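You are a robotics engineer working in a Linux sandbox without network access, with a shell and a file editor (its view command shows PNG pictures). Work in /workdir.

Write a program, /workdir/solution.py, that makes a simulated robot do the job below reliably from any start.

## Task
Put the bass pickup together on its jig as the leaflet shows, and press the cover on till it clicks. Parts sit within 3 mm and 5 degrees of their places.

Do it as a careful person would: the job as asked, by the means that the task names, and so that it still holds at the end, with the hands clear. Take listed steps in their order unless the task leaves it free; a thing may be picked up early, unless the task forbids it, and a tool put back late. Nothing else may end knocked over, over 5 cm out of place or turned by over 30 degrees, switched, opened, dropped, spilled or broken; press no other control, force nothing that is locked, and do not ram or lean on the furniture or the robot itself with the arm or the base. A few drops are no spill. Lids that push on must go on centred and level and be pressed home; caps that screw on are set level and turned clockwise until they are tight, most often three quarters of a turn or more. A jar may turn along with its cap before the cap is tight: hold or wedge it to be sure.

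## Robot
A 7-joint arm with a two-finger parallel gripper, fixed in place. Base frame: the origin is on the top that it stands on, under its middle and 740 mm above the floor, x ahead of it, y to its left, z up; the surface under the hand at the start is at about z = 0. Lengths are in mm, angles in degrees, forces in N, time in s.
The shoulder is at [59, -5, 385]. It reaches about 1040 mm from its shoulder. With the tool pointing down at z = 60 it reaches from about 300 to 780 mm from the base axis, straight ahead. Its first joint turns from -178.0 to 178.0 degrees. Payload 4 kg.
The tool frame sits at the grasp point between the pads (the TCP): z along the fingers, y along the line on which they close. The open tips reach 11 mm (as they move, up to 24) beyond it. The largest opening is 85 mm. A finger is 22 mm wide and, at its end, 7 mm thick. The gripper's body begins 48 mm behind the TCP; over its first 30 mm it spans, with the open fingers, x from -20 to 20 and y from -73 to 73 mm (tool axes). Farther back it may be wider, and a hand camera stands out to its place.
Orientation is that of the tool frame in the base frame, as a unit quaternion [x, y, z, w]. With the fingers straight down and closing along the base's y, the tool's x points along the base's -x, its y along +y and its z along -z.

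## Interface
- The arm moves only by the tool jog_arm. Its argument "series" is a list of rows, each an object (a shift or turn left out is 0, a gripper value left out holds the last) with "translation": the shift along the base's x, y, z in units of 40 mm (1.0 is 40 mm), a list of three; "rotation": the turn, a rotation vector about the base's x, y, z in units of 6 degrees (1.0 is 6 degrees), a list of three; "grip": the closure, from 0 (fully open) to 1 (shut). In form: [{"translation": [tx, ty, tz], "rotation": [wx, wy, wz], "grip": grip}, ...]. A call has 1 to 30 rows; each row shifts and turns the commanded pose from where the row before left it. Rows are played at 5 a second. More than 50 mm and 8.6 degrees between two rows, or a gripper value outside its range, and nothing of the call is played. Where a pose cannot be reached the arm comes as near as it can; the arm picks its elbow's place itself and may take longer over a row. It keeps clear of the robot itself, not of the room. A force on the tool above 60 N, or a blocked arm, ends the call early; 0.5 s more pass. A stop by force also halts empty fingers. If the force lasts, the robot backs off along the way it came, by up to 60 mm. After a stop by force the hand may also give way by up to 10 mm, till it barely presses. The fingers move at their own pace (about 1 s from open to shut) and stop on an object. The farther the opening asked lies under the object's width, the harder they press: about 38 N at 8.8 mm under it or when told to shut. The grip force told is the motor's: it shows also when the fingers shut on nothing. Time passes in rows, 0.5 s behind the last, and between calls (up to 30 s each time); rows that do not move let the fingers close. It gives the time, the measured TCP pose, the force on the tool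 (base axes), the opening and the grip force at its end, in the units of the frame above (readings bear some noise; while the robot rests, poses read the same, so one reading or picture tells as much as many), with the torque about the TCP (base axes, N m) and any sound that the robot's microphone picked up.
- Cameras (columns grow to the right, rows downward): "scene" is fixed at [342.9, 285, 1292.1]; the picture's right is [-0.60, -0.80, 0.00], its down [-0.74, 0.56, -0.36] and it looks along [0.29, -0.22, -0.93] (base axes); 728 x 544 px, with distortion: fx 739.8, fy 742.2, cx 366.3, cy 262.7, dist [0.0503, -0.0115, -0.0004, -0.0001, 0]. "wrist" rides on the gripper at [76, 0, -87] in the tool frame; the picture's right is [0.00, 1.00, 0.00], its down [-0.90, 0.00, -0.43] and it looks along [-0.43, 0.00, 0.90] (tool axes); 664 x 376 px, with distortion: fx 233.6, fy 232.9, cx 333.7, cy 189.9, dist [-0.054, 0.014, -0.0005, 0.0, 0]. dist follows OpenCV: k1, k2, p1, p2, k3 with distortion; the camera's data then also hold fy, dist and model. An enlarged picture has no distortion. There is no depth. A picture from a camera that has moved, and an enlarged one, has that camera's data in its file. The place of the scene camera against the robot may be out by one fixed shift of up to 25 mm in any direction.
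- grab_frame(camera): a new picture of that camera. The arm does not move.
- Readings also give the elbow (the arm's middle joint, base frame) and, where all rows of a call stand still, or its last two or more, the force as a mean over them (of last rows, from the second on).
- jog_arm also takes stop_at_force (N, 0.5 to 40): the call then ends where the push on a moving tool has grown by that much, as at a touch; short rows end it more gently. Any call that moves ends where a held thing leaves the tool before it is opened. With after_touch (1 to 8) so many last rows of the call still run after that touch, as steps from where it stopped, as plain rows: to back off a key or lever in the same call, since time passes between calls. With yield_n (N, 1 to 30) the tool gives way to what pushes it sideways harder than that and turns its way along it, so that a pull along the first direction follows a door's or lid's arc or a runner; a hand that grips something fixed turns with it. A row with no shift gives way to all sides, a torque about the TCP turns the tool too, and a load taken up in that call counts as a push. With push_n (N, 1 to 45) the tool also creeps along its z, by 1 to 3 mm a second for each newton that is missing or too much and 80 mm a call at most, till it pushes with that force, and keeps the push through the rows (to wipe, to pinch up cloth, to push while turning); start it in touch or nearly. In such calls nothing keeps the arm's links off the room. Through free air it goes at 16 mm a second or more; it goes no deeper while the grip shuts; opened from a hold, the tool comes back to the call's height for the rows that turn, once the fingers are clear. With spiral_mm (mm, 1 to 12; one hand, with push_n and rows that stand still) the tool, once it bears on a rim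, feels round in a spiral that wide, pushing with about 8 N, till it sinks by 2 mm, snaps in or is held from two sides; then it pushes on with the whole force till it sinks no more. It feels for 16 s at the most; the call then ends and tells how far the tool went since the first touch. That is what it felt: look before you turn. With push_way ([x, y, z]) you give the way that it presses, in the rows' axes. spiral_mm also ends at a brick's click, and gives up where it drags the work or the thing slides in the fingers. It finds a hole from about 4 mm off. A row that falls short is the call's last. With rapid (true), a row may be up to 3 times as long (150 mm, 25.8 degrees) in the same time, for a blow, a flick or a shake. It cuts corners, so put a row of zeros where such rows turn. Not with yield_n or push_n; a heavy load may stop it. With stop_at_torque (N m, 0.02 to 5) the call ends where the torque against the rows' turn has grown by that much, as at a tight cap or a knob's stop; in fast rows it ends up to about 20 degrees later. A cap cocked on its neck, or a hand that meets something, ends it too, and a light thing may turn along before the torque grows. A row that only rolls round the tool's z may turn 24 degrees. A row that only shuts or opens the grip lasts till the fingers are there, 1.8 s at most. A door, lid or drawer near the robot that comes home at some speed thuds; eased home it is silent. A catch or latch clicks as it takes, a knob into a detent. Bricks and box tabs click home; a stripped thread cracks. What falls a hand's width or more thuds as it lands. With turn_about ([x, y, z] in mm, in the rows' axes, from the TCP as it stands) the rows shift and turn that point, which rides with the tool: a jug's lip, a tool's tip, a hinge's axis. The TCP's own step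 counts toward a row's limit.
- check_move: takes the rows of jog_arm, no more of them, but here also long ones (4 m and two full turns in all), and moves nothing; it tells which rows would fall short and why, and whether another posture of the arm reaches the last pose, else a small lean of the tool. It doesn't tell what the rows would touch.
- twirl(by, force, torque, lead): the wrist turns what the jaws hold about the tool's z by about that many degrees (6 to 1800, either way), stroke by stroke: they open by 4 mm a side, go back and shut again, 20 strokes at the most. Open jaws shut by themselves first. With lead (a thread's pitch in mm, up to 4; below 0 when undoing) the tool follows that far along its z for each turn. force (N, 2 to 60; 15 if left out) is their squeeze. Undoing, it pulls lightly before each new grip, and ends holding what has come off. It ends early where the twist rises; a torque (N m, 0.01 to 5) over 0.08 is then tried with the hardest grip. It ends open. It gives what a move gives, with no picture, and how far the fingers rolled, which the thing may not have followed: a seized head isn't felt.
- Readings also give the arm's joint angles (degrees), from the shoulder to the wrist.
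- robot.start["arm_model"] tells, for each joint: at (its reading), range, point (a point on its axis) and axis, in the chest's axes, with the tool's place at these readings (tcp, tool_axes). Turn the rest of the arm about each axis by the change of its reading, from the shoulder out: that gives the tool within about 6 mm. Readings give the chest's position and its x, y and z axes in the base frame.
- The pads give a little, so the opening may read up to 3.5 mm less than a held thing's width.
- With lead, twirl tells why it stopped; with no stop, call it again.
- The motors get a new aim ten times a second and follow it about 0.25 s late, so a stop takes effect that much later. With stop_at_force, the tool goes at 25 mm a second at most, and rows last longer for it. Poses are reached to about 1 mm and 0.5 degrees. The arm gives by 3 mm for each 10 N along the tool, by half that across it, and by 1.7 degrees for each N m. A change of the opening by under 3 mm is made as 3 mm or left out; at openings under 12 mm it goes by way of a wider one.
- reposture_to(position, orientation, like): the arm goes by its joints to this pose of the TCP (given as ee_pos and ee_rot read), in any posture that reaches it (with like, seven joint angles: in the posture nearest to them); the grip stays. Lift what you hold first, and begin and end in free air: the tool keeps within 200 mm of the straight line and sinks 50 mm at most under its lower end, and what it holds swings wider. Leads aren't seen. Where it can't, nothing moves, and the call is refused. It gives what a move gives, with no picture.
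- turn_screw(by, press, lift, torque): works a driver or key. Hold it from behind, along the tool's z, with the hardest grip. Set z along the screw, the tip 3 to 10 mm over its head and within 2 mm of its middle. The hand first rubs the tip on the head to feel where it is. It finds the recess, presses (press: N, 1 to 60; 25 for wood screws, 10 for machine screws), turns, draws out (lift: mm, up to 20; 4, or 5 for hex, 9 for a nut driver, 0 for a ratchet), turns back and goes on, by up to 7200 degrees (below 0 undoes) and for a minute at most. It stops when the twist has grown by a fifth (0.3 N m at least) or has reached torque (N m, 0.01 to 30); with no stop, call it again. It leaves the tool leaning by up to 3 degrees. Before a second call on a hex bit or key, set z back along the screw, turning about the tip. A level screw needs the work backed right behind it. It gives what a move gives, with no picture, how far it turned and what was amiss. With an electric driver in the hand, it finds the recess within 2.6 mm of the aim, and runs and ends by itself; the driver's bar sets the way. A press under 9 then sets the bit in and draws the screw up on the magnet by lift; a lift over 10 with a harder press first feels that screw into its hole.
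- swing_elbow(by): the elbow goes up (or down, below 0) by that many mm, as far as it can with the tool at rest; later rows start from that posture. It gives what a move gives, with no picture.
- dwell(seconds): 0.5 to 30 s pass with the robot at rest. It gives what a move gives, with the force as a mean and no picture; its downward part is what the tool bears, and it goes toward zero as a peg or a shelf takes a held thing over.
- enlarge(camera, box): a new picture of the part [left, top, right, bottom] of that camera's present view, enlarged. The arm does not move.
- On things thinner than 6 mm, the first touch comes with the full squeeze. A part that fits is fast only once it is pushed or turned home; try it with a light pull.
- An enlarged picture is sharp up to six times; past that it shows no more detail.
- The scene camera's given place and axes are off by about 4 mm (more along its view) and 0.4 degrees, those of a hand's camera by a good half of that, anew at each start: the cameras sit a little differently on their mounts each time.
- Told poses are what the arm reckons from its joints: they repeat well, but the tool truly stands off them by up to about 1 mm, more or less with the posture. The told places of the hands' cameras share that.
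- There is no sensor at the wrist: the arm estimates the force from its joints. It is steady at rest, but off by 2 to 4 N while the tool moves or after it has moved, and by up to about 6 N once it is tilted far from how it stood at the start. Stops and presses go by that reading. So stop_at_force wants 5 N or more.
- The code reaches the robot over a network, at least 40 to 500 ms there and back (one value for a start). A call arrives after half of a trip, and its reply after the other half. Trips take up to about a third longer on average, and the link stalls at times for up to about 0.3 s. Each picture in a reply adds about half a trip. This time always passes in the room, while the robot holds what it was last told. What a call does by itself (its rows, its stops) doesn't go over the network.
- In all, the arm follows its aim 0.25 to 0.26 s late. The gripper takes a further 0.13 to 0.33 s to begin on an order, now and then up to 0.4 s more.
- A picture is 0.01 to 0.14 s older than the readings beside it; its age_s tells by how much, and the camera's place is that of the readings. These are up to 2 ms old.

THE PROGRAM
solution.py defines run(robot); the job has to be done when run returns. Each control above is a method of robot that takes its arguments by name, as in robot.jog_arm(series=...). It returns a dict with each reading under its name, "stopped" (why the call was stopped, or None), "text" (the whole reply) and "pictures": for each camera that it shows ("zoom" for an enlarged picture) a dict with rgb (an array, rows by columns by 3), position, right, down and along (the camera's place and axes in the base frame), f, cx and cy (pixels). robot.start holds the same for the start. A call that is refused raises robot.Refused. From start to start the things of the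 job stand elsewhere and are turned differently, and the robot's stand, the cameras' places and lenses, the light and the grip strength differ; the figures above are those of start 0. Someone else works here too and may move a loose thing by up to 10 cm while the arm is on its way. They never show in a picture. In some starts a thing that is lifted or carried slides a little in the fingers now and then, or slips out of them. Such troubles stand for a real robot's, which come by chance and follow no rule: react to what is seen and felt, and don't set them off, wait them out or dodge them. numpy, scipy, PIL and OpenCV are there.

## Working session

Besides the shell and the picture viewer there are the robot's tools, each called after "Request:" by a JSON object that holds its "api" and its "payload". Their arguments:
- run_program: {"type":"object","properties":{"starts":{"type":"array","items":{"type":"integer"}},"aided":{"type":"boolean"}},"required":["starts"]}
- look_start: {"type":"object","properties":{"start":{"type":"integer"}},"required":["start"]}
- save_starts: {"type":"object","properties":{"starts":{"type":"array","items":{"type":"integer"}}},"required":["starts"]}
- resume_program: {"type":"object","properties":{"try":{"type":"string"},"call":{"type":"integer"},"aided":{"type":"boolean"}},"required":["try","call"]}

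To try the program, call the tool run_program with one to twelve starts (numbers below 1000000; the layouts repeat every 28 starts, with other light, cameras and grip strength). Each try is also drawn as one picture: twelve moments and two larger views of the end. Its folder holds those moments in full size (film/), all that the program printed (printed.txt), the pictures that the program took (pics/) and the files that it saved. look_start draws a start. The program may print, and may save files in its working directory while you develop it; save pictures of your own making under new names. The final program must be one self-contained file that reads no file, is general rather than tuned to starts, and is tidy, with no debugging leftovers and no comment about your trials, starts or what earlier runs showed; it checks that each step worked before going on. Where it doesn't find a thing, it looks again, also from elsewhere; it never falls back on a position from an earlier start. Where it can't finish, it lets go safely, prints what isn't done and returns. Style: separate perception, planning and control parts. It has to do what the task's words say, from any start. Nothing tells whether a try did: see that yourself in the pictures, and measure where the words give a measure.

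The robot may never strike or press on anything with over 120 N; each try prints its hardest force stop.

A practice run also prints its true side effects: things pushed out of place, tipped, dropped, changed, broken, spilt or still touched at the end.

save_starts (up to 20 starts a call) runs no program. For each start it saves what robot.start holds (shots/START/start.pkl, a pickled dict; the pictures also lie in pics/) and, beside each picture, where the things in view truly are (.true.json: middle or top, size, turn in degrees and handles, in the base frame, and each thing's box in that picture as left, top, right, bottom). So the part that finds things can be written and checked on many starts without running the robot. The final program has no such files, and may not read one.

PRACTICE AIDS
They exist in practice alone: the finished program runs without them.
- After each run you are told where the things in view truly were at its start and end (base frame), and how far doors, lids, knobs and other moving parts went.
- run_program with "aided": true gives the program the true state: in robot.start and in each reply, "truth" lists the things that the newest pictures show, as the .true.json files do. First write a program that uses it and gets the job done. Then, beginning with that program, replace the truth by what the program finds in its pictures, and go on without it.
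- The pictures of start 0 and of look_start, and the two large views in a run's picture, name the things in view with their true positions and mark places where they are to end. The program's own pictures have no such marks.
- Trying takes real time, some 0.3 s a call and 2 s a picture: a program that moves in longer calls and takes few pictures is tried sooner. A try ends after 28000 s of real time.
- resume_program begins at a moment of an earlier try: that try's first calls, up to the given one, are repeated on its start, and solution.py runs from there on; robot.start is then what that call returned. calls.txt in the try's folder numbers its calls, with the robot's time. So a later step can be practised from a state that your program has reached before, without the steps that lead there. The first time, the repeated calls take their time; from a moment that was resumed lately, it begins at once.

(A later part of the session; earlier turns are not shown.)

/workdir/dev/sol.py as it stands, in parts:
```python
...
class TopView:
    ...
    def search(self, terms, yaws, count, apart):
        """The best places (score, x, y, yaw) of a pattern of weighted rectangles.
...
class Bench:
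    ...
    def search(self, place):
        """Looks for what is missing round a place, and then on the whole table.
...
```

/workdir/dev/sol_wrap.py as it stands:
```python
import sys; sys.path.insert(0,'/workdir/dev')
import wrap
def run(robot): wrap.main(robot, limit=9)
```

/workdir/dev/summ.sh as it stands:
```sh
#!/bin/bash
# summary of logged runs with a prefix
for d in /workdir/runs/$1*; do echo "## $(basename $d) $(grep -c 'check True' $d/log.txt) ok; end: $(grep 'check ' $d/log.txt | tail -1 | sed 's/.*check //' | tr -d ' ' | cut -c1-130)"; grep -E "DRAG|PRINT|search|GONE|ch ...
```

Request:
{"api": "run_program", "payload": {"starts": [224,225,226,227,228,229,230,231,232,233,234,235]}}

```text
start 224: the program ran to its end; ended at 689 s after 391 calls; force stops 0; side effects: none; picture: runs/055_start224/film.png
truly, at the start (base frame, mm): pickup base plate middle [704.0, 116.0, 12.0], turned 52.0 degrees; ferrite bar middle [808.0, 67.0, 18.0], turned 179.0 degrees; ferrite bar middle [808.0, 107.0, 18.0], turned 179.0 degrees; pole piece middle [439.0, -30.0, 13.0], turned 9.0 degrees; pole piece middle [615.0, 53.0, 13.0], turned -152.0 degrees; pole piece middle [541.0, -165.0, 13.0], turned 51.0 degrees; pole piece middle [680.0, -141.0, 13.0], turned 152.0 degrees; wound coil middle [569.0, 40.0, 7.0], turned 77.0 degrees; pickup cover middle [385.0, -136.0, 12.0], turned 32.0 degrees; drilled block middle [465.0, 75.0, 7.0], turned 180.0 degrees; parts rest middle [808.0, 52.0, 8.0], turned 179.0 degrees; leaflet middle [670.0, -332.0, 133.0], turned -174.0 degrees
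truly, at the end (base frame, mm): pickup base plate middle [645.0, -90.0, 29.0], turned 0.0 degrees; pole piece middle [636.0, -90.0, 35.0], turned 11.0 degrees; pole piece middle [655.0, -90.0, 35.0], turned -147.0 degrees; pole piece middle [617.0, -90.0, 35.0], turned 55.0 degrees; pole piece middle [674.0, -90.0, 35.0], turned -125.0 degrees; wound coil middle [645.0, -90.0, 37.0], turned -1.0 degrees; pickup cover middle [645.0, -90.0, 34.0], turned -1.0 degrees; leaflet middle [670.0, -332.0, 133.0], turned -174.0 degrees; parts rest middle [808.0, 52.0, 8.0], turned 179.0 degrees; drilled block middle [465.0, 75.0, 7.0], turned 180.0 degrees

start 225: the program ran to its end; ended at 755 s after 392 calls; force stops 0; side effects: none; picture: runs/055_start225/film.png
truly, at the start (base frame, mm): pickup base plate middle [688.0, -176.0, 18.0], turned 99.0 degrees; ferrite bar middle [670.0, -53.0, 18.0], turned -149.0 degrees; ferrite bar middle [649.0, -19.0, 18.0], turned -149.0 degrees; pole piece middle [314.0, -49.0, 13.0], turned -49.0 degrees; pole piece middle [364.0, -188.0, 13.0], turned 168.0 degrees; pole piece middle [415.0, -13.0, 13.0], turned -135.0 degrees; pole piece middle [501.0, -53.0, 13.0], turned 91.0 degrees; wound coil middle [447.0, 59.0, 7.0], turned 0.0 degrees; pickup cover middle [243.0, -189.0, 12.0], turned -104.0 degrees; drilled block middle [315.0, 25.0, 7.0], turned 180.0 degrees
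truly, at the end (base frame, mm): pickup base plate middle [495.0, -140.0, 29.0], turned 180.0 degrees; pole piece middle [504.0, -140.0, 35.0], turned -35.0 degrees; pole piece middle [466.0, -140.0, 35.0], turned -169.0 degrees; pole piece middle [485.0, -140.0, 35.0], turned -138.0 degrees; pole piece middle [523.0, -140.0, 35.0], turned 91.0 degrees; wound coil middle [495.0, -140.0, 37.0], turned 0.0 degrees; pickup cover middle [495.0, -140.0, 34.0], turned -1.0 degrees; leaflet middle [522.0, -398.0, 133.0], turned -175.0 degrees; parts rest middle [678.0, -66.0, 8.0], turned -149.0 degrees; drilled block middle [315.0, 25.0, 7.0], turned 180.0 degrees

start 226: the program ran to its end; ended at 709 s after 378 calls; force stops 0; side effects: none; picture: runs/055_start226/film.png
truly, at the start (base frame, mm): pickup base plate middle [688.0, 2.0, 9.0], turned 128.0 degrees; ferrite bar middle [835.0, 26.0, 18.0], turned -174.0 degrees; ferrite bar middle [831.0, 66.0, 18.0], turned -174.0 degrees; pole piece middle [393.0, 28.0, 13.0], turned -28.0 degrees; pole piece middle [556.0, 66.0, 13.0], turned -69.0 degrees; pole piece middle [509.0, -192.0, 13.0], turned -126.0 degrees; pole piece middle [421.0, -208.0, 13.0], turned 153.0 degrees; wound coil middle [584.0, -36.0, 7.0], turned 167.0 degrees; pickup cover middle [383.0, -119.0, 12.0], turned 170.0 degrees; leaflet middle [684.0, -345.0, 133.0], turned -174.0 degrees; drilled block middle [482.0, 58.0, 7.0], turned 173.0 degrees
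truly, at the end (base frame, mm): pickup base plate middle [645.0, -140.0, 29.0], turned 180.0 degrees; pole piece middle [636.0, -140.0, 35.0], turned -34.0 degrees; pole piece middle [673.0, -140.0, 35.0], turned -72.0 degrees; pole piece middle [655.0, -140.0, 35.0], turned -101.0 degrees; pole piece middle [616.0, -140.0, 35.0], turned -168.0 degrees; wound coil middle [645.0, -140.0, 37.0], turned -180.0 degrees; pickup cover middle [645.0, -140.0, 34.0], turned 180.0 degrees; leaflet middle [684.0, -345.0, 133.0], turned -174.0 degrees; parts rest middle [837.0, 11.0, 8.0], turned -174.0 degrees; drilled block middle [482.0, 58.0, 7.0], turned 173.0 degrees

start 227: the program ran to its end; ended at 651 s after 376 calls; force stops 0; side effects: none; picture: runs/055_start227/film.png
truly, at the start (base frame, mm): pickup base plate middle [606.0, 88.0, 13.0], turned -33.0 degrees; ferrite bar middle [723.0, 44.0, 18.0], turned 163.0 degrees; ferrite bar middle [735.0, 82.0, 18.0], turned 163.0 degrees; pole piece middle [563.0, -28.0, 13.0], turned -55.0 degrees; pole piece middle [327.0, 51.0, 13.0], turned -37.0 degrees; pole piece middle [449.0, 4.0, 13.0], turned -109.0 degrees; pole piece middle [592.0, -156.0, 13.0], turned 165.0 degrees; wound coil middle [559.0, 70.0, 7.0], turned -28.0 degrees; pickup cover middle [388.0, -156.0, 12.0], turned 52.0 degrees; drilled block middle [415.0, 75.0, 7.0], turned 180.0 degrees
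truly, at the end (base frame, mm): pickup base plate middle [595.0, -90.0, 29.0], turned 0.0 degrees; pole piece middle [624.0, -90.0, 35.0], turned 16.0 degrees; pole piece middle [586.0, -91.0, 35.0], turned -56.0 degrees; pole piece middle [567.0, -90.0, 35.0], turned -101.0 degrees; pole piece middle [605.0, -90.0, 35.0], turned -134.0 degrees; wound coil middle [595.0, -90.0, 37.0], turned 0.0 degrees; pickup cover middle [595.0, -90.0, 34.0], turned 0.0 degrees; parts rest middle [719.0, 29.0, 8.0], turned 163.0 degrees; leaflet middle [559.0, -335.0, 133.0], turned -177.0 degrees; drilled block middle [415.0, 75.0, 7.0], turned 180.0 degrees

start 228: the program ran to its end; ended at 1038 s after 617 calls; force stops 0; side effects: none; picture: runs/055_start228/film.png
truly, at the start (base frame, mm): pickup base plate middle [411.0, 466.0, 9.0], turned -49.0 degrees; ferrite bar middle [584.0, 615.0, 18.0], turned -134.0 degrees; ferrite bar middle [555.0, 643.0, 18.0], turned -134.0 degrees; pole piece middle [505.0, 531.0, 13.0], turned -147.0 degrees; pole piece middle [323.0, 118.0, 13.0], turned 125.0 degrees; pole piece middle [227.0, 290.0, 13.0], turned -138.0 degrees; pole piece middle [319.0, 179.0, 13.0], turned 142.0 degrees; wound coil middle [354.0, 255.0, 7.0], turned 10.0 degrees; pickup cover middle [460.0, 197.0, 12.0], turned 9.0 degrees; leaflet middle [668.0, 135.0, 133.0], turned -140.0 degrees; drilled block middle [311.0, 346.0, 7.0], turned -135.0 degrees
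truly, at the end (base frame, mm): pickup base plate middle [555.0, 357.0, 29.0], turned -135.0 degrees; pole piece middle [562.0, 364.0, 35.0], turned -147.0 degrees; pole piece middle [576.0, 377.0, 35.0], turned 79.0 degrees; pole piece middle [535.0, 337.0, 35.0], turned -147.0 degrees; pole piece middle [549.0, 351.0, 35.0], turned 147.0 degrees; wound coil middle [556.0, 357.0, 37.0], turned 45.0 degrees; pickup cover middle [555.0, 357.0, 34.0], turned 44.0 degrees; leaflet middle [668.0, 135.0, 133.0], turned -140.0 degrees; drilled block middle [311.0, 346.0, 7.0], turned -135.0 degrees; parts rest middle [594.0, 605.0, 8.0], turned -134.0 degrees
pole piece 4: the part slipped out of the fingers
pole piece 4: the fingers did not close well on the fallen pole piece
pole piece 4: the fingers did not close well on the fallen pole piece
pole piece 4: the fingers did not close well on the fallen pole piece

start 229: the program ran to its end; ended at 662 s after 376 calls; force stops 0; side effects: none; picture: runs/055_start229/film.png
truly, at the start (base frame, mm): pickup base plate middle [400.0, -419.0, 9.0], turned 53.0 degrees; ferrite bar middle [490.0, -486.0, 18.0], turned 136.0 degrees; ferrite bar middle [518.0, -457.0, 18.0], turned 136.0 degrees; pole piece middle [295.0, -399.0, 13.0], turned 143.0 degrees; pole piece middle [168.0, -214.0, 13.0], turned -28.0 degrees; pole piece middle [461.0, -347.0, 13.0], turned 126.0 degrees; pole piece middle [124.0, -239.0, 13.0], turned 160.0 degrees; wound coil middle [325.0, -330.0, 7.0], turned -43.0 degrees; pickup cover middle [25.0, -280.0, 12.0], turned -46.0 degrees; leaflet middle [163.0, -607.0, 133.0], turned 144.0 degrees; parts rest middle [480.0, -496.0, 8.0], turned 136.0 degrees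; drilled block middle [240.0, -205.0, 7.0], turned 135.0 degrees
truly, at the end (base frame, mm): pickup base plate middle [251.0, -449.0, 29.0], turned 135.0 degrees; pole piece middle [258.0, -456.0, 35.0], turned -160.0 degrees; pole piece middle [231.0, -429.0, 35.0], turned -11.0 degrees; pole piece middle [272.0, -470.0, 35.0], turned 123.0 degrees; pole piece middle [245.0, -443.0, 35.0], turned -171.0 degrees; wound coil middle [252.0, -450.0, 37.0], turned -45.0 degrees; pickup cover middle [251.0, -449.0, 34.0], turned -45.0 degrees; leaflet middle [163.0, -607.0, 133.0], turned 144.0 degrees; parts rest middle [480.0, -496.0, 8.0], turned 136.0 degrees; drilled block middle [240.0, -205.0, 7.0], turned 135.0 degrees

start 230: the program ran to its end; ended at 633 s after 407 calls; force stops 0; side effects: none; picture: runs/055_start230/film.png
truly, at the start (base frame, mm): pickup base plate middle [727.0, 35.0, 13.0], turned -27.0 degrees; ferrite bar middle [840.0, 31.0, 18.0], turned 179.0 degrees; ferrite bar middle [840.0, 71.0, 18.0], turned 179.0 degrees; pole piece middle [440.0, 133.0, 13.0], turned 135.0 degrees; pole piece middle [328.0, -73.0, 13.0], turned 177.0 degrees; pole piece middle [516.0, -10.0, 13.0], turned -22.0 degrees; pole piece middle [608.0, 132.0, 13.0], turned 100.0 degrees; wound coil middle [635.0, 27.0, 7.0], turned -110.0 degrees; pickup cover middle [425.0, -66.0, 12.0], turned -63.0 degrees; leaflet middle [699.0, -302.0, 133.0], turned -170.0 degrees; drilled block middle [465.0, 75.0, 7.0], turned 180.0 degrees
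truly, at the end (base frame, mm): pickup base plate middle [645.0, -90.0, 29.0], turned 0.0 degrees; pole piece middle [674.0, -90.0, 35.0], turned 125.0 degrees; pole piece middle [617.0, -90.0, 35.0], turned -169.0 degrees; pole piece middle [636.0, -90.0, 35.0], turned 8.0 degrees; pole piece middle [655.0, -90.0, 35.0], turned 78.0 degrees; wound coil middle [646.0, -90.0, 37.0], turned 180.0 degrees; pickup cover middle [645.0, -90.0, 34.0], turned 0.0 degrees; leaflet middle [699.0, -302.0, 133.0], turned -170.0 degrees; parts rest middle [839.0, 16.0, 8.0], turned 179.0 degrees; drilled block middle [465.0, 75.0, 7.0], turned 180.0 degrees
coil on its posts: the part slipped out of the fingers

start 231: the program ran to its end; ended at 1034 s after 485 calls; force stops 0; side effects: none; picture: runs/055_start231/film.png
truly, at the start (base frame, mm): pickup base plate middle [490.0, -441.0, 9.0], turned 63.0 degrees; ferrite bar middle [556.0, -567.0, 18.0], turned 139.0 degrees; ferrite bar middle [582.0, -536.0, 18.0], turned 139.0 degrees; pole piece middle [411.0, -545.0, 13.0], turned -130.0 degrees; pole piece middle [251.0, -176.0, 13.0], turned -57.0 degrees; pole piece middle [135.0, -394.0, 13.0], turned -175.0 degrees; pole piece middle [165.0, -452.0, 13.0], turned -29.0 degrees; wound coil middle [393.0, -386.0, 7.0], turned -161.0 degrees; pickup cover middle [95.0, -229.0, 12.0], turned 159.0 degrees; leaflet middle [128.0, -615.0, 133.0], turned 132.0 degrees; drilled block middle [311.0, -276.0, 7.0], turned 135.0 degrees; parts rest middle [546.0, -578.0, 8.0], turned 139.0 degrees
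truly, at the end (base frame, mm): pickup base plate middle [322.0, -520.0, 29.0], turned 135.0 degrees; pole piece middle [302.0, -500.0, 35.0], turned -36.0 degrees; pole piece middle [342.0, -540.0, 35.0], turned -55.0 degrees; pole piece middle [329.0, -526.0, 35.0], turned -148.0 degrees; pole piece middle [315.0, -513.0, 35.0], turned -55.0 degrees; wound coil middle [322.0, -520.0, 37.0], turned 135.0 degrees; pickup cover middle [322.0, -520.0, 34.0], turned 135.0 degrees; leaflet middle [128.0, -615.0, 133.0], turned 132.0 degrees; parts rest middle [546.0, -578.0, 8.0], turned 139.0 degrees; drilled block middle [311.0, -276.0, 7.0], turned 135.0 degrees

start 232: the program ran to its end; ended at 707 s after 374 calls; force stops 0; side effects: none; picture: runs/055_start232/film.png
truly, at the start (base frame, mm): pickup base plate middle [587.0, 41.0, 9.0], turned -135.0 degrees; ferrite bar middle [825.0, -82.0, 18.0], turned -168.0 degrees; ferrite bar middle [817.0, -43.0, 18.0], turned -168.0 degrees; pole piece middle [379.0, 1.0, 13.0], turned 58.0 degrees; pole piece middle [315.0, -80.0, 13.0], turned 74.0 degrees; pole piece middle [673.0, -20.0, 13.0], turned 90.0 degrees; pole piece middle [694.0, 32.0, 13.0], turned 58.0 degrees; wound coil middle [531.0, -59.0, 7.0], turned 4.0 degrees; pickup cover middle [446.0, -179.0, 12.0], turned -42.0 degrees; leaflet middle [536.0, -368.0, 133.0], turned -177.0 degrees; drilled block middle [465.0, 25.0, 7.0], turned 180.0 degrees
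truly, at the end (base frame, mm): pickup base plate middle [645.0, -140.0, 29.0], turned -180.0 degrees; pole piece middle [617.0, -140.0, 35.0], turned 57.0 degrees; pole piece middle [655.0, -140.0, 35.0], turned 83.0 degrees; pole piece middle [636.0, -140.0, 35.0], turned 90.0 degrees; pole piece middle [674.0, -140.0, 35.0], turned 55.0 degrees; wound coil middle [646.0, -140.0, 37.0], turned 0.0 degrees; pickup cover middle [645.0, -140.0, 34.0], turned 0.0 degrees; parts rest middle [828.0, -97.0, 8.0], turned -168.0 degrees; leaflet middle [536.0, -368.0, 133.0], turned -177.0 degrees; drilled block middle [465.0, 25.0, 7.0], turned 180.0 degrees

start 233: the program ran to its end; ended at 752 s after 402 calls; force stops 0; side effects: none; picture: runs/055_start233/film.png
truly, at the start (base frame, mm): pickup base plate middle [692.0, -46.0, 9.0], turned 161.0 degrees; ferrite bar middle [848.0, -27.0, 18.0], turned 175.0 degrees; ferrite bar middle [851.0, 13.0, 18.0], turned 175.0 degrees; pole piece middle [321.0, -23.0, 13.0], turned -169.0 degrees; pole piece middle [654.0, 41.0, 13.0], turned 33.0 degrees; pole piece middle [360.0, 64.0, 13.0], turned 97.0 degrees; pole piece middle [559.0, 18.0, 13.0], turned -138.0 degrees; wound coil middle [531.0, -45.0, 7.0], turned -159.0 degrees; pickup cover middle [287.0, -128.0, 12.0], turned -60.0 degrees; drilled block middle [465.0, 25.0, 7.0], turned 180.0 degrees
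truly, at the end (base frame, mm): pickup base plate middle [645.0, -140.0, 29.0], turned -180.0 degrees; pole piece middle [674.0, -141.0, 35.0], turned -169.0 degrees; pole piece middle [655.0, -141.0, 35.0], turned 33.0 degrees; pole piece middle [636.0, -141.0, 35.0], turned 78.0 degrees; pole piece middle [617.0, -141.0, 35.0], turned -147.0 degrees; wound coil middle [645.0, -140.0, 37.0], turned 180.0 degrees; pickup cover middle [645.0, -140.0, 34.0], turned 0.0 degrees; leaflet middle [683.0, -354.0, 133.0], turned -170.0 degrees; parts rest middle [847.0, -42.0, 8.0], turned 175.0 degrees; drilled block middle [465.0, 25.0, 7.0], turned 180.0 degrees

start 234: the program ran to its end; ended at 620 s after 410 calls; force stops 0; side effects: none; picture: runs/055_start234/film.png
truly, at the start (base frame, mm): pickup base plate middle [433.0, 513.0, 9.0], turned 70.0 degrees; ferrite bar middle [625.0, 577.0, 18.0], turned -133.0 degrees; ferrite bar middle [596.0, 604.0, 18.0], turned -133.0 degrees; pole piece middle [371.0, 418.0, 13.0], turned 17.0 degrees; pole piece middle [478.0, 214.0, 13.0], turned 139.0 degrees; pole piece middle [352.0, 253.0, 13.0], turned -153.0 degrees; pole piece middle [380.0, 321.0, 13.0], turned 116.0 degrees; wound coil middle [460.0, 394.0, 7.0], turned 7.0 degrees; pickup cover middle [380.0, 144.0, 12.0], turned 130.0 degrees; drilled block middle [311.0, 346.0, 7.0], turned -135.0 degrees; parts rest middle [636.0, 566.0, 8.0], turned -133.0 degrees
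truly, at the end (base frame, mm): pickup base plate middle [555.0, 357.0, 29.0], turned 45.0 degrees; pole piece middle [576.0, 377.0, 35.0], turned 7.0 degrees; pole piece middle [549.0, 350.0, 35.0], turned 148.0 degrees; pole piece middle [562.0, 364.0, 35.0], turned -145.0 degrees; pole piece middle [535.0, 337.0, 35.0], turned 126.0 degrees; wound coil middle [556.0, 357.0, 37.0], turned 45.0 degrees; pickup cover middle [555.0, 357.0, 34.0], turned -135.0 degrees; leaflet middle [755.0, 236.0, 133.0], turned -144.0 degrees; parts rest middle [636.0, 566.0, 8.0], turned -133.0 degrees; drilled block middle [311.0, 346.0, 7.0], turned -135.0 degrees
base plate on the jig: the fingers did not close well on the base plate

start 235: the program ran to its end; ended at 583 s after 364 calls; force stops 0; side effects: none; picture: runs/055_start235/film.png
truly, at the start (base frame, mm): pickup base plate middle [747.0, -8.0, 9.0], turned -126.0 degrees; ferrite bar middle [832.0, -47.0, 18.0], turned 145.0 degrees; ferrite bar middle [856.0, -14.0, 18.0], turned 145.0 degrees; pole piece middle [431.0, -246.0, 13.0], turned 84.0 degrees; pole piece middle [643.0, 23.0, 13.0], turned -142.0 degrees; pole piece middle [635.0, -38.0, 13.0], turned 95.0 degrees; pole piece middle [403.0, -63.0, 13.0], turned 177.0 degrees; wound coil middle [310.0, 2.0, 7.0], turned -49.0 degrees; pickup cover middle [436.0, -159.0, 12.0], turned -27.0 degrees; drilled block middle [465.0, 25.0, 7.0], turned 180.0 degrees
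truly, at the end (base frame, mm): pickup base plate middle [645.0, -140.0, 29.0], turned -180.0 degrees; pole piece middle [674.0, -140.0, 35.0], turned 101.0 degrees; pole piece middle [617.0, -141.0, 35.0], turned -146.0 degrees; pole piece middle [636.0, -140.0, 35.0], turned 104.0 degrees; pole piece middle [655.0, -140.0, 35.0], turned -168.0 degrees; wound coil middle [645.0, -140.0, 37.0], turned 0.0 degrees; pickup cover middle [645.0, -140.0, 34.0], turned 0.0 degrees; leaflet middle [678.0, -377.0, 133.0], turned 174.0 degrees; parts rest middle [824.0, -59.0, 8.0], turned 145.0 degrees; drilled block middle [465.0, 25.0, 7.0], turned 180.0 degrees
```

```bash
cd /workdir; cat dev/barcheck.py; python3 dev/barcheck.py 055 "{224:(645,-90,0),225:(495,-140,0),226:(645,-140,0),227:(595,-90,0),228:(555,357,45),229:(251,-449,135),230:(645,-90,0),231:(322,-520,135),232:(645,-140,0),233:(645,-140,0),234:(555,357,45),235:(645,-140,0)}"; ls runs/055_start231
```

```text
import sys,glob,json,os
sys.path.insert(0,'/workdir/dev')
import numpy as np,cv2
from sol import *
run=sys.argv[1]; jigs=eval(sys.argv[2]); tiles=[]
for s,(x,y,yaw) in jigs.items():
    d=f'runs/{run}_start{s}/pics'; best=None
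    seat=flat_pose(x,y,JIG_TOP+PLATE_THICKNESS,yaw)
    for f in sorted(glob.glob(d+'/*_zoom.json')):
        p=json.load(open(f)); p['rgb']=cv2.imread(f[:-4]+'png')[...,::-1]; v=View(p)
        bars=[Thing(BAR,seat@pose((0,o,0))) for o in(-POCKET_OFFSET,POCKET_OFFSET)]
        if not all(v.shows(b.bounds()).all() for b in bars): continue
        dark=np.mean([sample(v.relative_colours(),v.pixels(v.local(apply(b.pose,[(t,0,8) for t in(-20,0,20)])))).mean() for b in bars])
        mid=sample(v.relative_colours(),v.pixels(v.local(apply(seat,[(t,0,4) for t in(-19,0,19)])))).mean()
        m,match=fit_motion(bars,[v],(3,3,0.1,.01,.01,1),3.0,hiders=[(seat,box(36,19,(-2,4.5)))])
        pl=fit(Thing(PLATE,m@seat@pose((0,0,-2))),[v],(2,2,0.1,.01,.01,1),2.0,hiders=solids_of([Thing(BAR,m@b.pose) for b in bars]))
        each=[fit(Thing(BAR,m@b.pose),[v],(1,1,0.1,.01,.01,2),1.5,hiders=[(seat,box(36,19,(-2,4.5)))]) for b in bars]
        sc=min(e.match for e in each+[pl])
        cols=[sample(v.relative_colours(),v.pixels(v.local(apply(m@b.pose,[(t,0,8) for t in(-20,-10,0,10,20)])))) for b in bars]
        black=all(np.median(np.log(c[:,2]/c[:,1]))>-0.12 for c in cols)
        if black and pl.match>0.3 and (best is None or sc>best[0]): best=(sc,f,v,each,pl)
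    sc,f,v,each,pl=best
    print(s,os.path.basename(f),'match %.2f'%sc,[apply(inverse(pl.pose),e.pose[:3,3])[:2].round(1).tolist() for e in each],[round(wrap(yaw_of(e.pose)-yaw_of(pl.pose),180),1) for e in each])
    im=cv2.resize(v.rgb[...,::-1].astype(np.uint8),(400,226)); cv2.putText(im,str(s),(5,22),0,0.7,(0,255,255),2); tiles.append(im)
while len(tiles)%4: tiles.append(0*tiles[0])
cv2.imwrite(f'bars_{run}.png',np.vstack([np.hstack(tiles[i:i+4]) for i in range(0,len(tiles),4)]))
224 189_zoom.json match 0.69 [[-0.8, -12.3], [-0.6, 11.6]] [-0.3, 0.7]
225 179_zoom.json match 0.65 [[-1.1, -11.5], [-0.6, 11.5]] [0.7, 0.5]
226 180_zoom.json match 0.49 [[-0.8, -12.1], [-0.7, 11.3]] [-0.2, -0.3]
227 169_zoom.json match 0.83 [[0.7, -12.0], [0.8, 12.0]] [0.4, -0.1]
228 210_zoom.json match 0.59 [[-0.5, -12.2], [-1.1, 11.6]] [-0.2, 0.2]
229 183_zoom.json match 0.93 [[-0.5, -11.8], [-0.5, 12.4]] [0.1, -0.3]
230 203_zoom.json match 0.86 [[0.7, -11.9], [0.7, 11.5]] [-0.1, -0.0]
231 190_zoom.json match 0.95 [[-0.3, -12.0], [-0.5, 11.7]] [-0.1, 0.1]
232 173_zoom.json match 0.89 [[0.4, -12.0], [0.5, 11.6]] [-0.3, -0.6]
233 183_zoom.json match 0.54 [[-0.5, -12.1], [-0.4, 11.8]] [0.3, -0.0]
234 204_zoom.json match 0.84 [[-0.0, -13.1], [-0.9, 11.2]] [-0.2, -0.0]
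235 169_zoom.json match 0.82 [[0.3, -11.9], [-0.3, 12.0]] [0.3, 0.4]
calls.txt
film
film.png
pics
printed.txt
solution.py
```

View /workdir/bars_055.png

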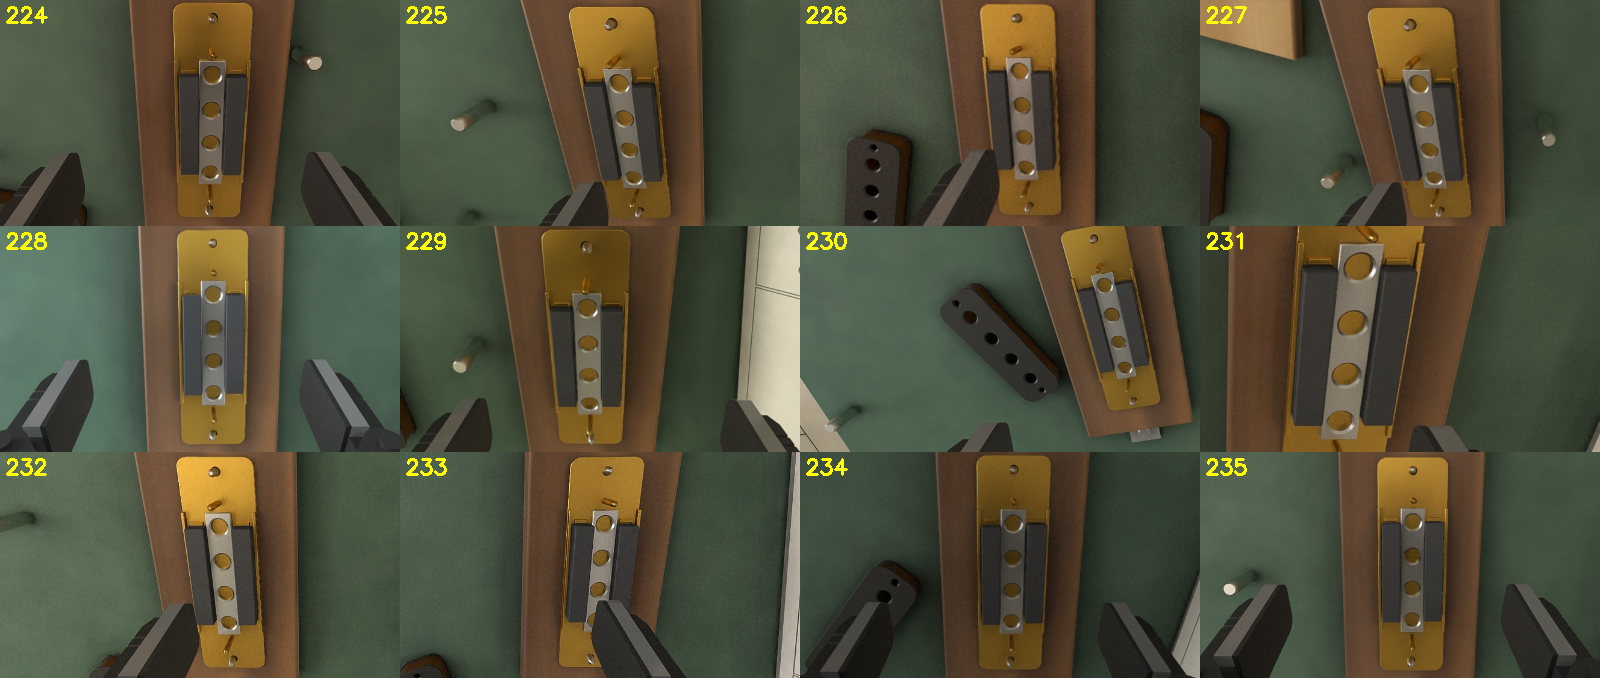

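```bash
cd /workdir; wc -l runs/055_start231/calls.txt; cut -c1-150 runs/055_start231/calls.txt | awk 'NR<8'; python3 - <<'EOF'
import re
for s in (231,):
    L=open(f'runs/055_start{s}/calls.txt').read().split('\n')
    t0=0
    for l in L:
        m=re.search(r'(\d+(\.\d+)?) ?s',l)
    print('\n'.join(l[:110] for l in L[225:420:3]))
EOF
```

```text
485 runs/055_start231/calls.txt
1 0.2 s grab_frame
2 3.0 s jog_arm
3 10.0 s reposture_to
4 15.0 s jog_arm
5 15.4 s enlarge
6 17.9 s jog_arm
7 18.4 s grab_frame
226 480.6 s jog_arm
229 485.7 s jog_arm
232 490.8 s jog_arm
235 496.1 s jog_arm
238 503.3 s jog_arm
241 507.2 s enlarge
244 516.2 s enlarge
247 523.4 s jog_arm
250 534.9 s grab_frame
253 540.5 s grab_frame
256 544.9 s grab_frame
259 573.8 s jog_arm
262 578.3 s enlarge
265 584.2 s jog_arm
268 588.3 s jog_arm
271 593.7 s jog_arm
274 602.2 s jog_arm
277 605.2 s jog_arm
280 609.4 s jog_arm
283 613.6 s jog_arm
286 618.4 s jog_arm
289 623.3 s jog_arm
292 629.5 s jog_arm
295 634.0 s enlarge
298 650.0 s check_move
301 662.2 s jog_arm
304 666.9 s enlarge
307 673.0 s jog_arm
310 677.9 s jog_arm
313 682.2 s jog_arm
316 691.4 s enlarge
319 695.3 s jog_arm
322 699.5 s jog_arm
325 703.7 s jog_arm
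328 709.1 s jog_arm
331 714.5 s jog_arm
334 718.8 s enlarge
337 726.0 s jog_arm
340 743.5 s jog_arm
343 747.5 s enlarge
346 753.6 s jog_arm
349 757.7 s jog_arm
352 762.7 s jog_arm
355 767.0 s jog_arm
358 773.9 s enlarge
361 778.5 s jog_arm
364 782.5 s jog_arm
367 788.1 s jog_arm
370 793.4 s jog_arm
373 800.4 s jog_arm
376 804.3 s enlarge
379 820.5 s enlarge
382 827.4 s jog_arm
385 831.6 s jog_arm
388 837.2 s jog_arm
391 845.2 s jog_arm
394 848.5 s jog_arm
397 853.6 s jog_arm
400 858.7 s jog_arm
403 864.8 s jog_arm
406 869.6 s enlarge
409 882.3 s check_move
412 891.5 s enlarge
415 898.7 s jog_arm
418 903.6 s jog_arm
```

```bash
cd /workdir; cp dev/sol_wrap.py solution.py
```

```text
(no output)
```

Request:
{"api": "run_program", "payload": {"starts": [228,231,234], "aided": true}}

```text
start 228: the program ran to its end; ended at 937 s after 499 calls; force stops 0; side effects: none; picture: runs/056_start228/film.png
truly, at the start (base frame, mm): pickup base plate middle [411.0, 466.0, 9.0], turned -49.0 degrees; ferrite bar middle [584.0, 615.0, 18.0], turned -134.0 degrees; ferrite bar middle [555.0, 643.0, 18.0], turned -134.0 degrees; pole piece middle [505.0, 531.0, 13.0], turned -147.0 degrees; pole piece middle [323.0, 118.0, 13.0], turned 125.0 degrees; pole piece middle [227.0, 290.0, 13.0], turned -138.0 degrees; pole piece middle [319.0, 179.0, 13.0], turned 142.0 degrees; wound coil middle [354.0, 255.0, 7.0], turned 10.0 degrees; pickup cover middle [460.0, 197.0, 12.0], turned 9.0 degrees; leaflet middle [668.0, 135.0, 133.0], turned -140.0 degrees; drilled block middle [311.0, 346.0, 7.0], turned -135.0 degrees
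truly, at the end (base frame, mm): pickup base plate middle [556.0, 357.0, 29.0], turned -135.0 degrees; pole piece middle [562.0, 364.0, 35.0], turned -146.0 degrees; pole piece middle [576.0, 377.0, 35.0], turned 149.0 degrees; pole piece middle [535.0, 337.0, 35.0], turned -146.0 degrees; pole piece middle [549.0, 350.0, 35.0], turned 124.0 degrees; wound coil middle [556.0, 357.0, 37.0], turned 45.0 degrees; pickup cover middle [556.0, 357.0, 34.0], turned 44.0 degrees; leaflet middle [668.0, 135.0, 133.0], turned -140.0 degrees; drilled block middle [311.0, 346.0, 7.0], turned -135.0 degrees; parts rest middle [594.0, 605.0, 8.0], turned -134.0 degrees
pole piece 1: the part slipped out of the fingers

start 231: the program ran to its end; ended at 830 s after 395 calls; force stops 0; side effects: none; picture: runs/056_start231/film.png
truly, at the start (base frame, mm): pickup base plate middle [490.0, -441.0, 9.0], turned 63.0 degrees; ferrite bar middle [556.0, -567.0, 18.0], turned 139.0 degrees; ferrite bar middle [582.0, -536.0, 18.0], turned 139.0 degrees; pole piece middle [411.0, -545.0, 13.0], turned -130.0 degrees; pole piece middle [251.0, -176.0, 13.0], turned -57.0 degrees; pole piece middle [135.0, -394.0, 13.0], turned -175.0 degrees; pole piece middle [165.0, -452.0, 13.0], turned -29.0 degrees; wound coil middle [393.0, -386.0, 7.0], turned -161.0 degrees; pickup cover middle [95.0, -229.0, 12.0], turned 159.0 degrees; leaflet middle [128.0, -615.0, 133.0], turned 132.0 degrees; drilled block middle [311.0, -276.0, 7.0], turned 135.0 degrees; parts rest middle [546.0, -578.0, 8.0], turned 139.0 degrees
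truly, at the end (base frame, mm): pickup base plate middle [322.0, -520.0, 29.0], turned 135.0 degrees; pole piece middle [302.0, -500.0, 35.0], turned -35.0 degrees; pole piece middle [342.0, -540.0, 35.0], turned -56.0 degrees; pole piece middle [329.0, -527.0, 35.0], turned -149.0 degrees; pole piece middle [315.0, -513.0, 35.0], turned -55.0 degrees; wound coil middle [322.0, -520.0, 37.0], turned 134.0 degrees; pickup cover middle [322.0, -520.0, 34.0], turned 134.0 degrees; leaflet middle [128.0, -615.0, 133.0], turned 132.0 degrees; parts rest middle [546.0, -578.0, 8.0], turned 139.0 degrees; drilled block middle [311.0, -276.0, 7.0], turned 135.0 degrees

start 234: the program ran to its end; ended at 618 s after 410 calls; force stops 0; side effects: none; picture: runs/056_start234/film.png
truly, at the start (base frame, mm): pickup base plate middle [433.0, 513.0, 9.0], turned 70.0 degrees; ferrite bar middle [625.0, 577.0, 18.0], turned -133.0 degrees; ferrite bar middle [596.0, 604.0, 18.0], turned -133.0 degrees; pole piece middle [371.0, 418.0, 13.0], turned 17.0 degrees; pole piece middle [478.0, 214.0, 13.0], turned 139.0 degrees; pole piece middle [352.0, 253.0, 13.0], turned -153.0 degrees; pole piece middle [380.0, 321.0, 13.0], turned 116.0 degrees; wound coil middle [460.0, 394.0, 7.0], turned 7.0 degrees; pickup cover middle [380.0, 144.0, 12.0], turned 130.0 degrees; drilled block middle [311.0, 346.0, 7.0], turned -135.0 degrees; parts rest middle [636.0, 566.0, 8.0], turned -133.0 degrees
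truly, at the end (base frame, mm): pickup base plate middle [556.0, 357.0, 29.0], turned 45.0 degrees; pole piece middle [576.0, 377.0, 35.0], turned 8.0 degrees; pole piece middle [549.0, 350.0, 35.0], turned 145.0 degrees; pole piece middle [562.0, 364.0, 35.0], turned -146.0 degrees; pole piece middle [536.0, 337.0, 35.0], turned 125.0 degrees; wound coil middle [555.0, 357.0, 37.0], turned 45.0 degrees; pickup cover middle [556.0, 357.0, 34.0], turned -135.0 degrees; leaflet middle [755.0, 236.0, 133.0], turned -144.0 degrees; parts rest middle [636.0, 566.0, 8.0], turned -133.0 degrees; drilled block middle [311.0, 346.0, 7.0], turned -135.0 degrees
base plate on the jig: the fingers did not close well on the base plate
```

```bash
cd /workdir; cp dev/plain_v9.py solution.py; dev/summ.sh 056 220
```

```text
## 056_start228 9 ok; end: Truepla[20,37]bar[22,30]bar[22,30]pie[22,48]pie[22,48]pie[22,48]pie[22,48]coi[30,44]cov[22,47]
114  298 look_again GONE ferrite bar [499.8 285.1  22.6] y132 t23.9 m0.57 | e[ -85.7 -330.4    8.2] y86 t0 [14.0, 22.0]
124  317 search [498. 285.  26.] -> 
180  410 look_again GONE ferrite bar [344.7 247.7  11.9] y10 t31.0 m0.63 | e[-218.9 -104.3  -10.6] y-36 t0 [22.0, 30.0]
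204  493 survey mat 216 jig(554,357,0 t0 m0.98) base(554,357,20 t0 m0.00) ferr(564,349,22 t0 m0.00) leaf(605,208,1 t62 m0.94) part(592,607,0 t0 m0.75) dril(310,347,0 t0 m0.76) coil(298,228,0 t1 m0.70) cove(459,197,0 t0 m
204  493 search [345. 246.  15.] -> 
295  633 PRINT pole piece 1: the part slipped out of the fingers
310  650 search [236. 295.  50.] -> pole piece [226.5 289.4  -0. ] y-0 t0.0 m0.83 | e[-0.5  0.4 -0. ] y-47 t0 [0.0, 26.0]
## 056_start231 9 ok; end: Truepla[20,37]bar[22,30]bar[22,30]pie[22,48]pie[22,48]pie[22,48]pie[22,48]coi[30,44]cov[22,47]
 41  130 look_again GONE base plate [ 491.5 -441.    -0. ] y63 t0.0 m0.97 | e[49.5 30.  -6. ] y1 t0 [0.0, 17.0]
 50  149 search [ 492. -441.    3.] -> base plate [ 442.4 -471.1    0.5] y62 t0.0 m0.97 | e[ 0.4 -0.1 -5.5] y0 t0 [0.0, 17.0]
## 056_start234 9 ok; end: Truepla[20,37]bar[22,30]bar[22,30]pie[22,48]pie[22,48]pie[22,48]pie[22,48]coi[30,44]cov[22,47]
 48  106 PRINT base plate on the jig: the fingers did not close well on the base plate
 60  121 search [433. 513.   2.] -> base plate [456.8 505.8  -0.2] y72 t0.0 m0.97 | e[ 0.8 -0.2 -6.2] y-0 t0 [0.0, 17.0]
```

```bash
cd /workdir; head -62 runs/056_start228/log.txt | cut -c1-420
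```

```text
  5   13 calibrate match 1.00 [ 0.74 -0.27 -7.28] r[0.  0.1 0.1]
 11   24 find_leaflet 2 views [649. 157. 133.] y-139.6 m0.94 s0.83 | [([668.0, 135.0, 133.0], -140.0)]
 64  202 survey mat 197 jig(554,357,0 t0 m0.96) leaf(605,208,1 t62 m0.94) part(592,607,0 t0 m0.75) dril(310,347,0 t0 m0.76) base(410,466,0 t0 m0.95) coil(353,257,0 t4 m0.73) cove(459,197,0 t0 m0.96) pole(504,530,0 t0 m0.78) pole(322,118,0 t0 m0.85) pole(319,178,0 t0 m0.86) ferr(499,285,22 t23 m0.57) pole(226,289,0 t0 m0.73) ferr(555,642,14 t16 m0.87)
 70  231 ===== base plate on the jig
 71  231 choose base plate grip 0 end 0 cost 0.6 open 17 polar [584.  53.  26.  78.   0.  -0.]
 78  245 look_again base plate [411.1 466.3   0.5] y131 t0.0 m0.99 | e[ 0.1  0.3 -5.5] y-0 t0 [0.0, 17.0] mv 0.8
 84  253 feel -0.4 off [-0.5 -1. ] F [0.5, 1.2, -0.2]
 86  256 shut gap 12.8 force 42.1
 91  264 look_at_hold m0.88 d[-0.2  0.  -0. ] r[-0.  0.  0.] | exy [ 0.4 -0.2] foot 38.3 vs [37.0, 55.0] t1
 95  269 lower 0.4 at [ 0.27 -0.37  0.43] r[-0.2 -0.4  0.1]
106  284 inspect m0.88 [ 0.47 -0.26  0.06] r[-0.   0.   0.1]
106  284 check True pla[20, 37]
106  284 ===== ferrite bar 1
107  284 choose ferrite bar grip 0 end -180 cost 0.9 open 22 polar [513.  34.  47. -80.  22.  10.]
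114  298 look_again GONE ferrite bar [499.8 285.1  22.6] y132 t23.9 m0.57 | e[ -85.7 -330.4    8.2] y86 t0 [14.0, 22.0]
124  317 search [498. 285.  26.] -> 
125  317 choose ferrite bar grip 0 end 0 cost 5.6 open 22 polar [806.  53.  42.  -4. -17.  19.]
129  337 look_again ferrite bar [554.6 643.1  13.8] y45 t0.0 m0.92 | e[-0.4  0.1 -0.2] y-1 t0 [14.0, 22.0] mv 1.8
130  337 choose ferrite bar grip 0 end 0 cost 4.0 open 22 polar [805.  52.  42.  -7.  -0.  20.]
136  346 look_again ferrite bar [554.7 642.9  13.7] y45 t0.0 m0.77 | e[-0.3 -0.1 -0.3] y-1 t0 [14.0, 22.0] mv 0.3
142  354 feel -0.6 off [ 0.1 -0.3] F [-1.1, -0.5, 0.6]
144  357 shut gap 10.0 force 41.9
148  364 look_at_hold m0.55 d[0.6 0.  0. ] r[-0.  0.  0.] | exy [ 0.3 -0.7] foot 34.8 vs [35.0, 43.0] t0
158  374 lower 0.9 at [-1.95 -1.13  2.85] r[ 0.1 -0.2 -0.2]
159  376 wipe want [-3.4  3.4  0. ] went [ 0.3  3.  -0.6] F [1.5, -3.5, 5.1]
160  377 lower 0.2 at [0.48 0.75 2.17] r[ 0.  -0.4 -0.2]
162  380 wipe want [3.7 3.7 0. ] went [ 1.3  1.1 -0.1] F [-1.6, -5.7, 8.0]
173  395 inspect m0.85 [ 0.85 -0.57  0.22] r[ 0.  -0.   0.4]
173  395 check True pla[20, 37] bar[22, 30]
173  395 ===== ferrite bar 2
174  395 choose ferrite bar grip 1 end None cost 10.8 open 22 polar [373.  40.  41. -30.  14.  -1.]
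180  410 look_again GONE ferrite bar [344.7 247.7  11.9] y10 t31.0 m0.63 | e[-218.9 -104.3  -10.6] y-36 t0 [22.0, 30.0]
204  493 survey mat 216 jig(554,357,0 t0 m0.98) base(554,357,20 t0 m0.00) ferr(564,349,22 t0 m0.00) leaf(605,208,1 t62 m0.94) part(592,607,0 t0 m0.75) dril(310,347,0 t0 m0.76) coil(298,228,0 t1 m0.70) cove(459,197,0 t0 m0.95) ferr(583,615,13 t0 m1.00) pole(504,530,0 t0 m0.73) pole(318,178,0 t0 m0.82) pole(322,117,0 t0 m0.80) pole(226,289,0 t0 m0.90)
204  493 search [345. 246.  15.] -> 
205  493 choose ferrite bar grip 0 end 0 cost 3.6 open 22 polar [798.  50.  43.  -4.   0.  15.]
210  506 look_again ferrite bar [583.4 615.1  13.7] y46 t2.3 m0.93 | e[-0.5  0.3 -0.3] y-0 t0 [14.0, 22.0] mv 0.7
219  517 feel -0.4 off [ 0.2 -0.1] F [1.8, -0.6, 0.5]
221  519 shut gap 10.0 force 42.0
225  526 look_at_hold m0.55 d[-0.2  0.   0. ] r[-0.  0.  0.] | exy [-0.3  0.2] foot 35.5 vs [35.0, 45.0] t2
229  531 lower 1.9 at [-2.19  1.27  3.38] r[-0.1 -0.3 -0.1]
230  533 wipe want [ 3.4 -3.4  0. ] went [ 2.  -1.6 -0.9] F [0.3, 1.0, 2.6]
231  534 lower 1.0 at [-1.9  -1.22  2.45] r[ 0.1 -0.1  0.2]
233  536 wipe want [3.7 3.7 0. ] went [ 1.5  1.4 -0.2] F [-7.2, -3.8, 11.6]
244  552 inspect m0.98 [-0.71 -0.4  -0.12] r[-0.  -0.  -0.1]
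244  552 check True pla[20, 37] bar[22, 30] bar[22, 30]
244  552 ===== coil on its posts
245  552 choose coil grip 0 end 0 cost 0.0 open 52 polar [330.  44.  25. -33.   2.   0.]
251  566 look_again coil [298.7 227.8   0.3] y11 t0.0 m0.84 | e[-0.3 -0.2  0.1] y-0 t0 [0.0, 14.0] mv 1.2
257  574 feel -0.7 off [0.  0.1] F [1.6, 0.2, 0.5]
259  576 shut gap 32.0 force 41.4
263  583 look_at_hold m0.91 d[-0.  0.  0.] r[ 0. -0. -0.] | exy [-0.4 -0.1] foot 47.6 vs [47.0, 62.0] t0
267  588 lower 0.1 at [0.51 0.02 0.14] r[-0.3 -0.2 -0.3]
278  603 inspect m0.87 [0.38 0.09 0.19] r[-0.   0.  -0.5]
278  603 check True pla[20, 37] bar[22, 30] bar[22, 30] coi[30, 44]
278  603 ===== pole piece 1
279  603 choose pole piece grip 0 end -60 cost 0.0 open 26 polar [334.  60.  38.  -0.   0.  -0.]
285  620 look_again pole piece [226.5 289.6   0.4] y-0 t0.0 m0.86 | e[-0.5 -0.4  0.4] y-42 t0 [0.0, 26.0] mv 0.5
291  629 feel -0.2 off [0.1 0.2] F [0.7, 0.0, -0.8]
293  631 shut gap 8.0 force 41.5
295  633 EVENT jog_arm stopped in row 5: the held thing left the tool; th | [236.2, 295.4, 75.8] 
295  633 PRINT pole piece 1: the part slipped out of the fingers
310  650 search [236. 295.  50.] -> pole piece [226.5 289.4  -0. ] y-0 t0.0 m0.83 | e[-0.5  0.4 -0. ] y-47 t0 [0.0, 26.0]
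```

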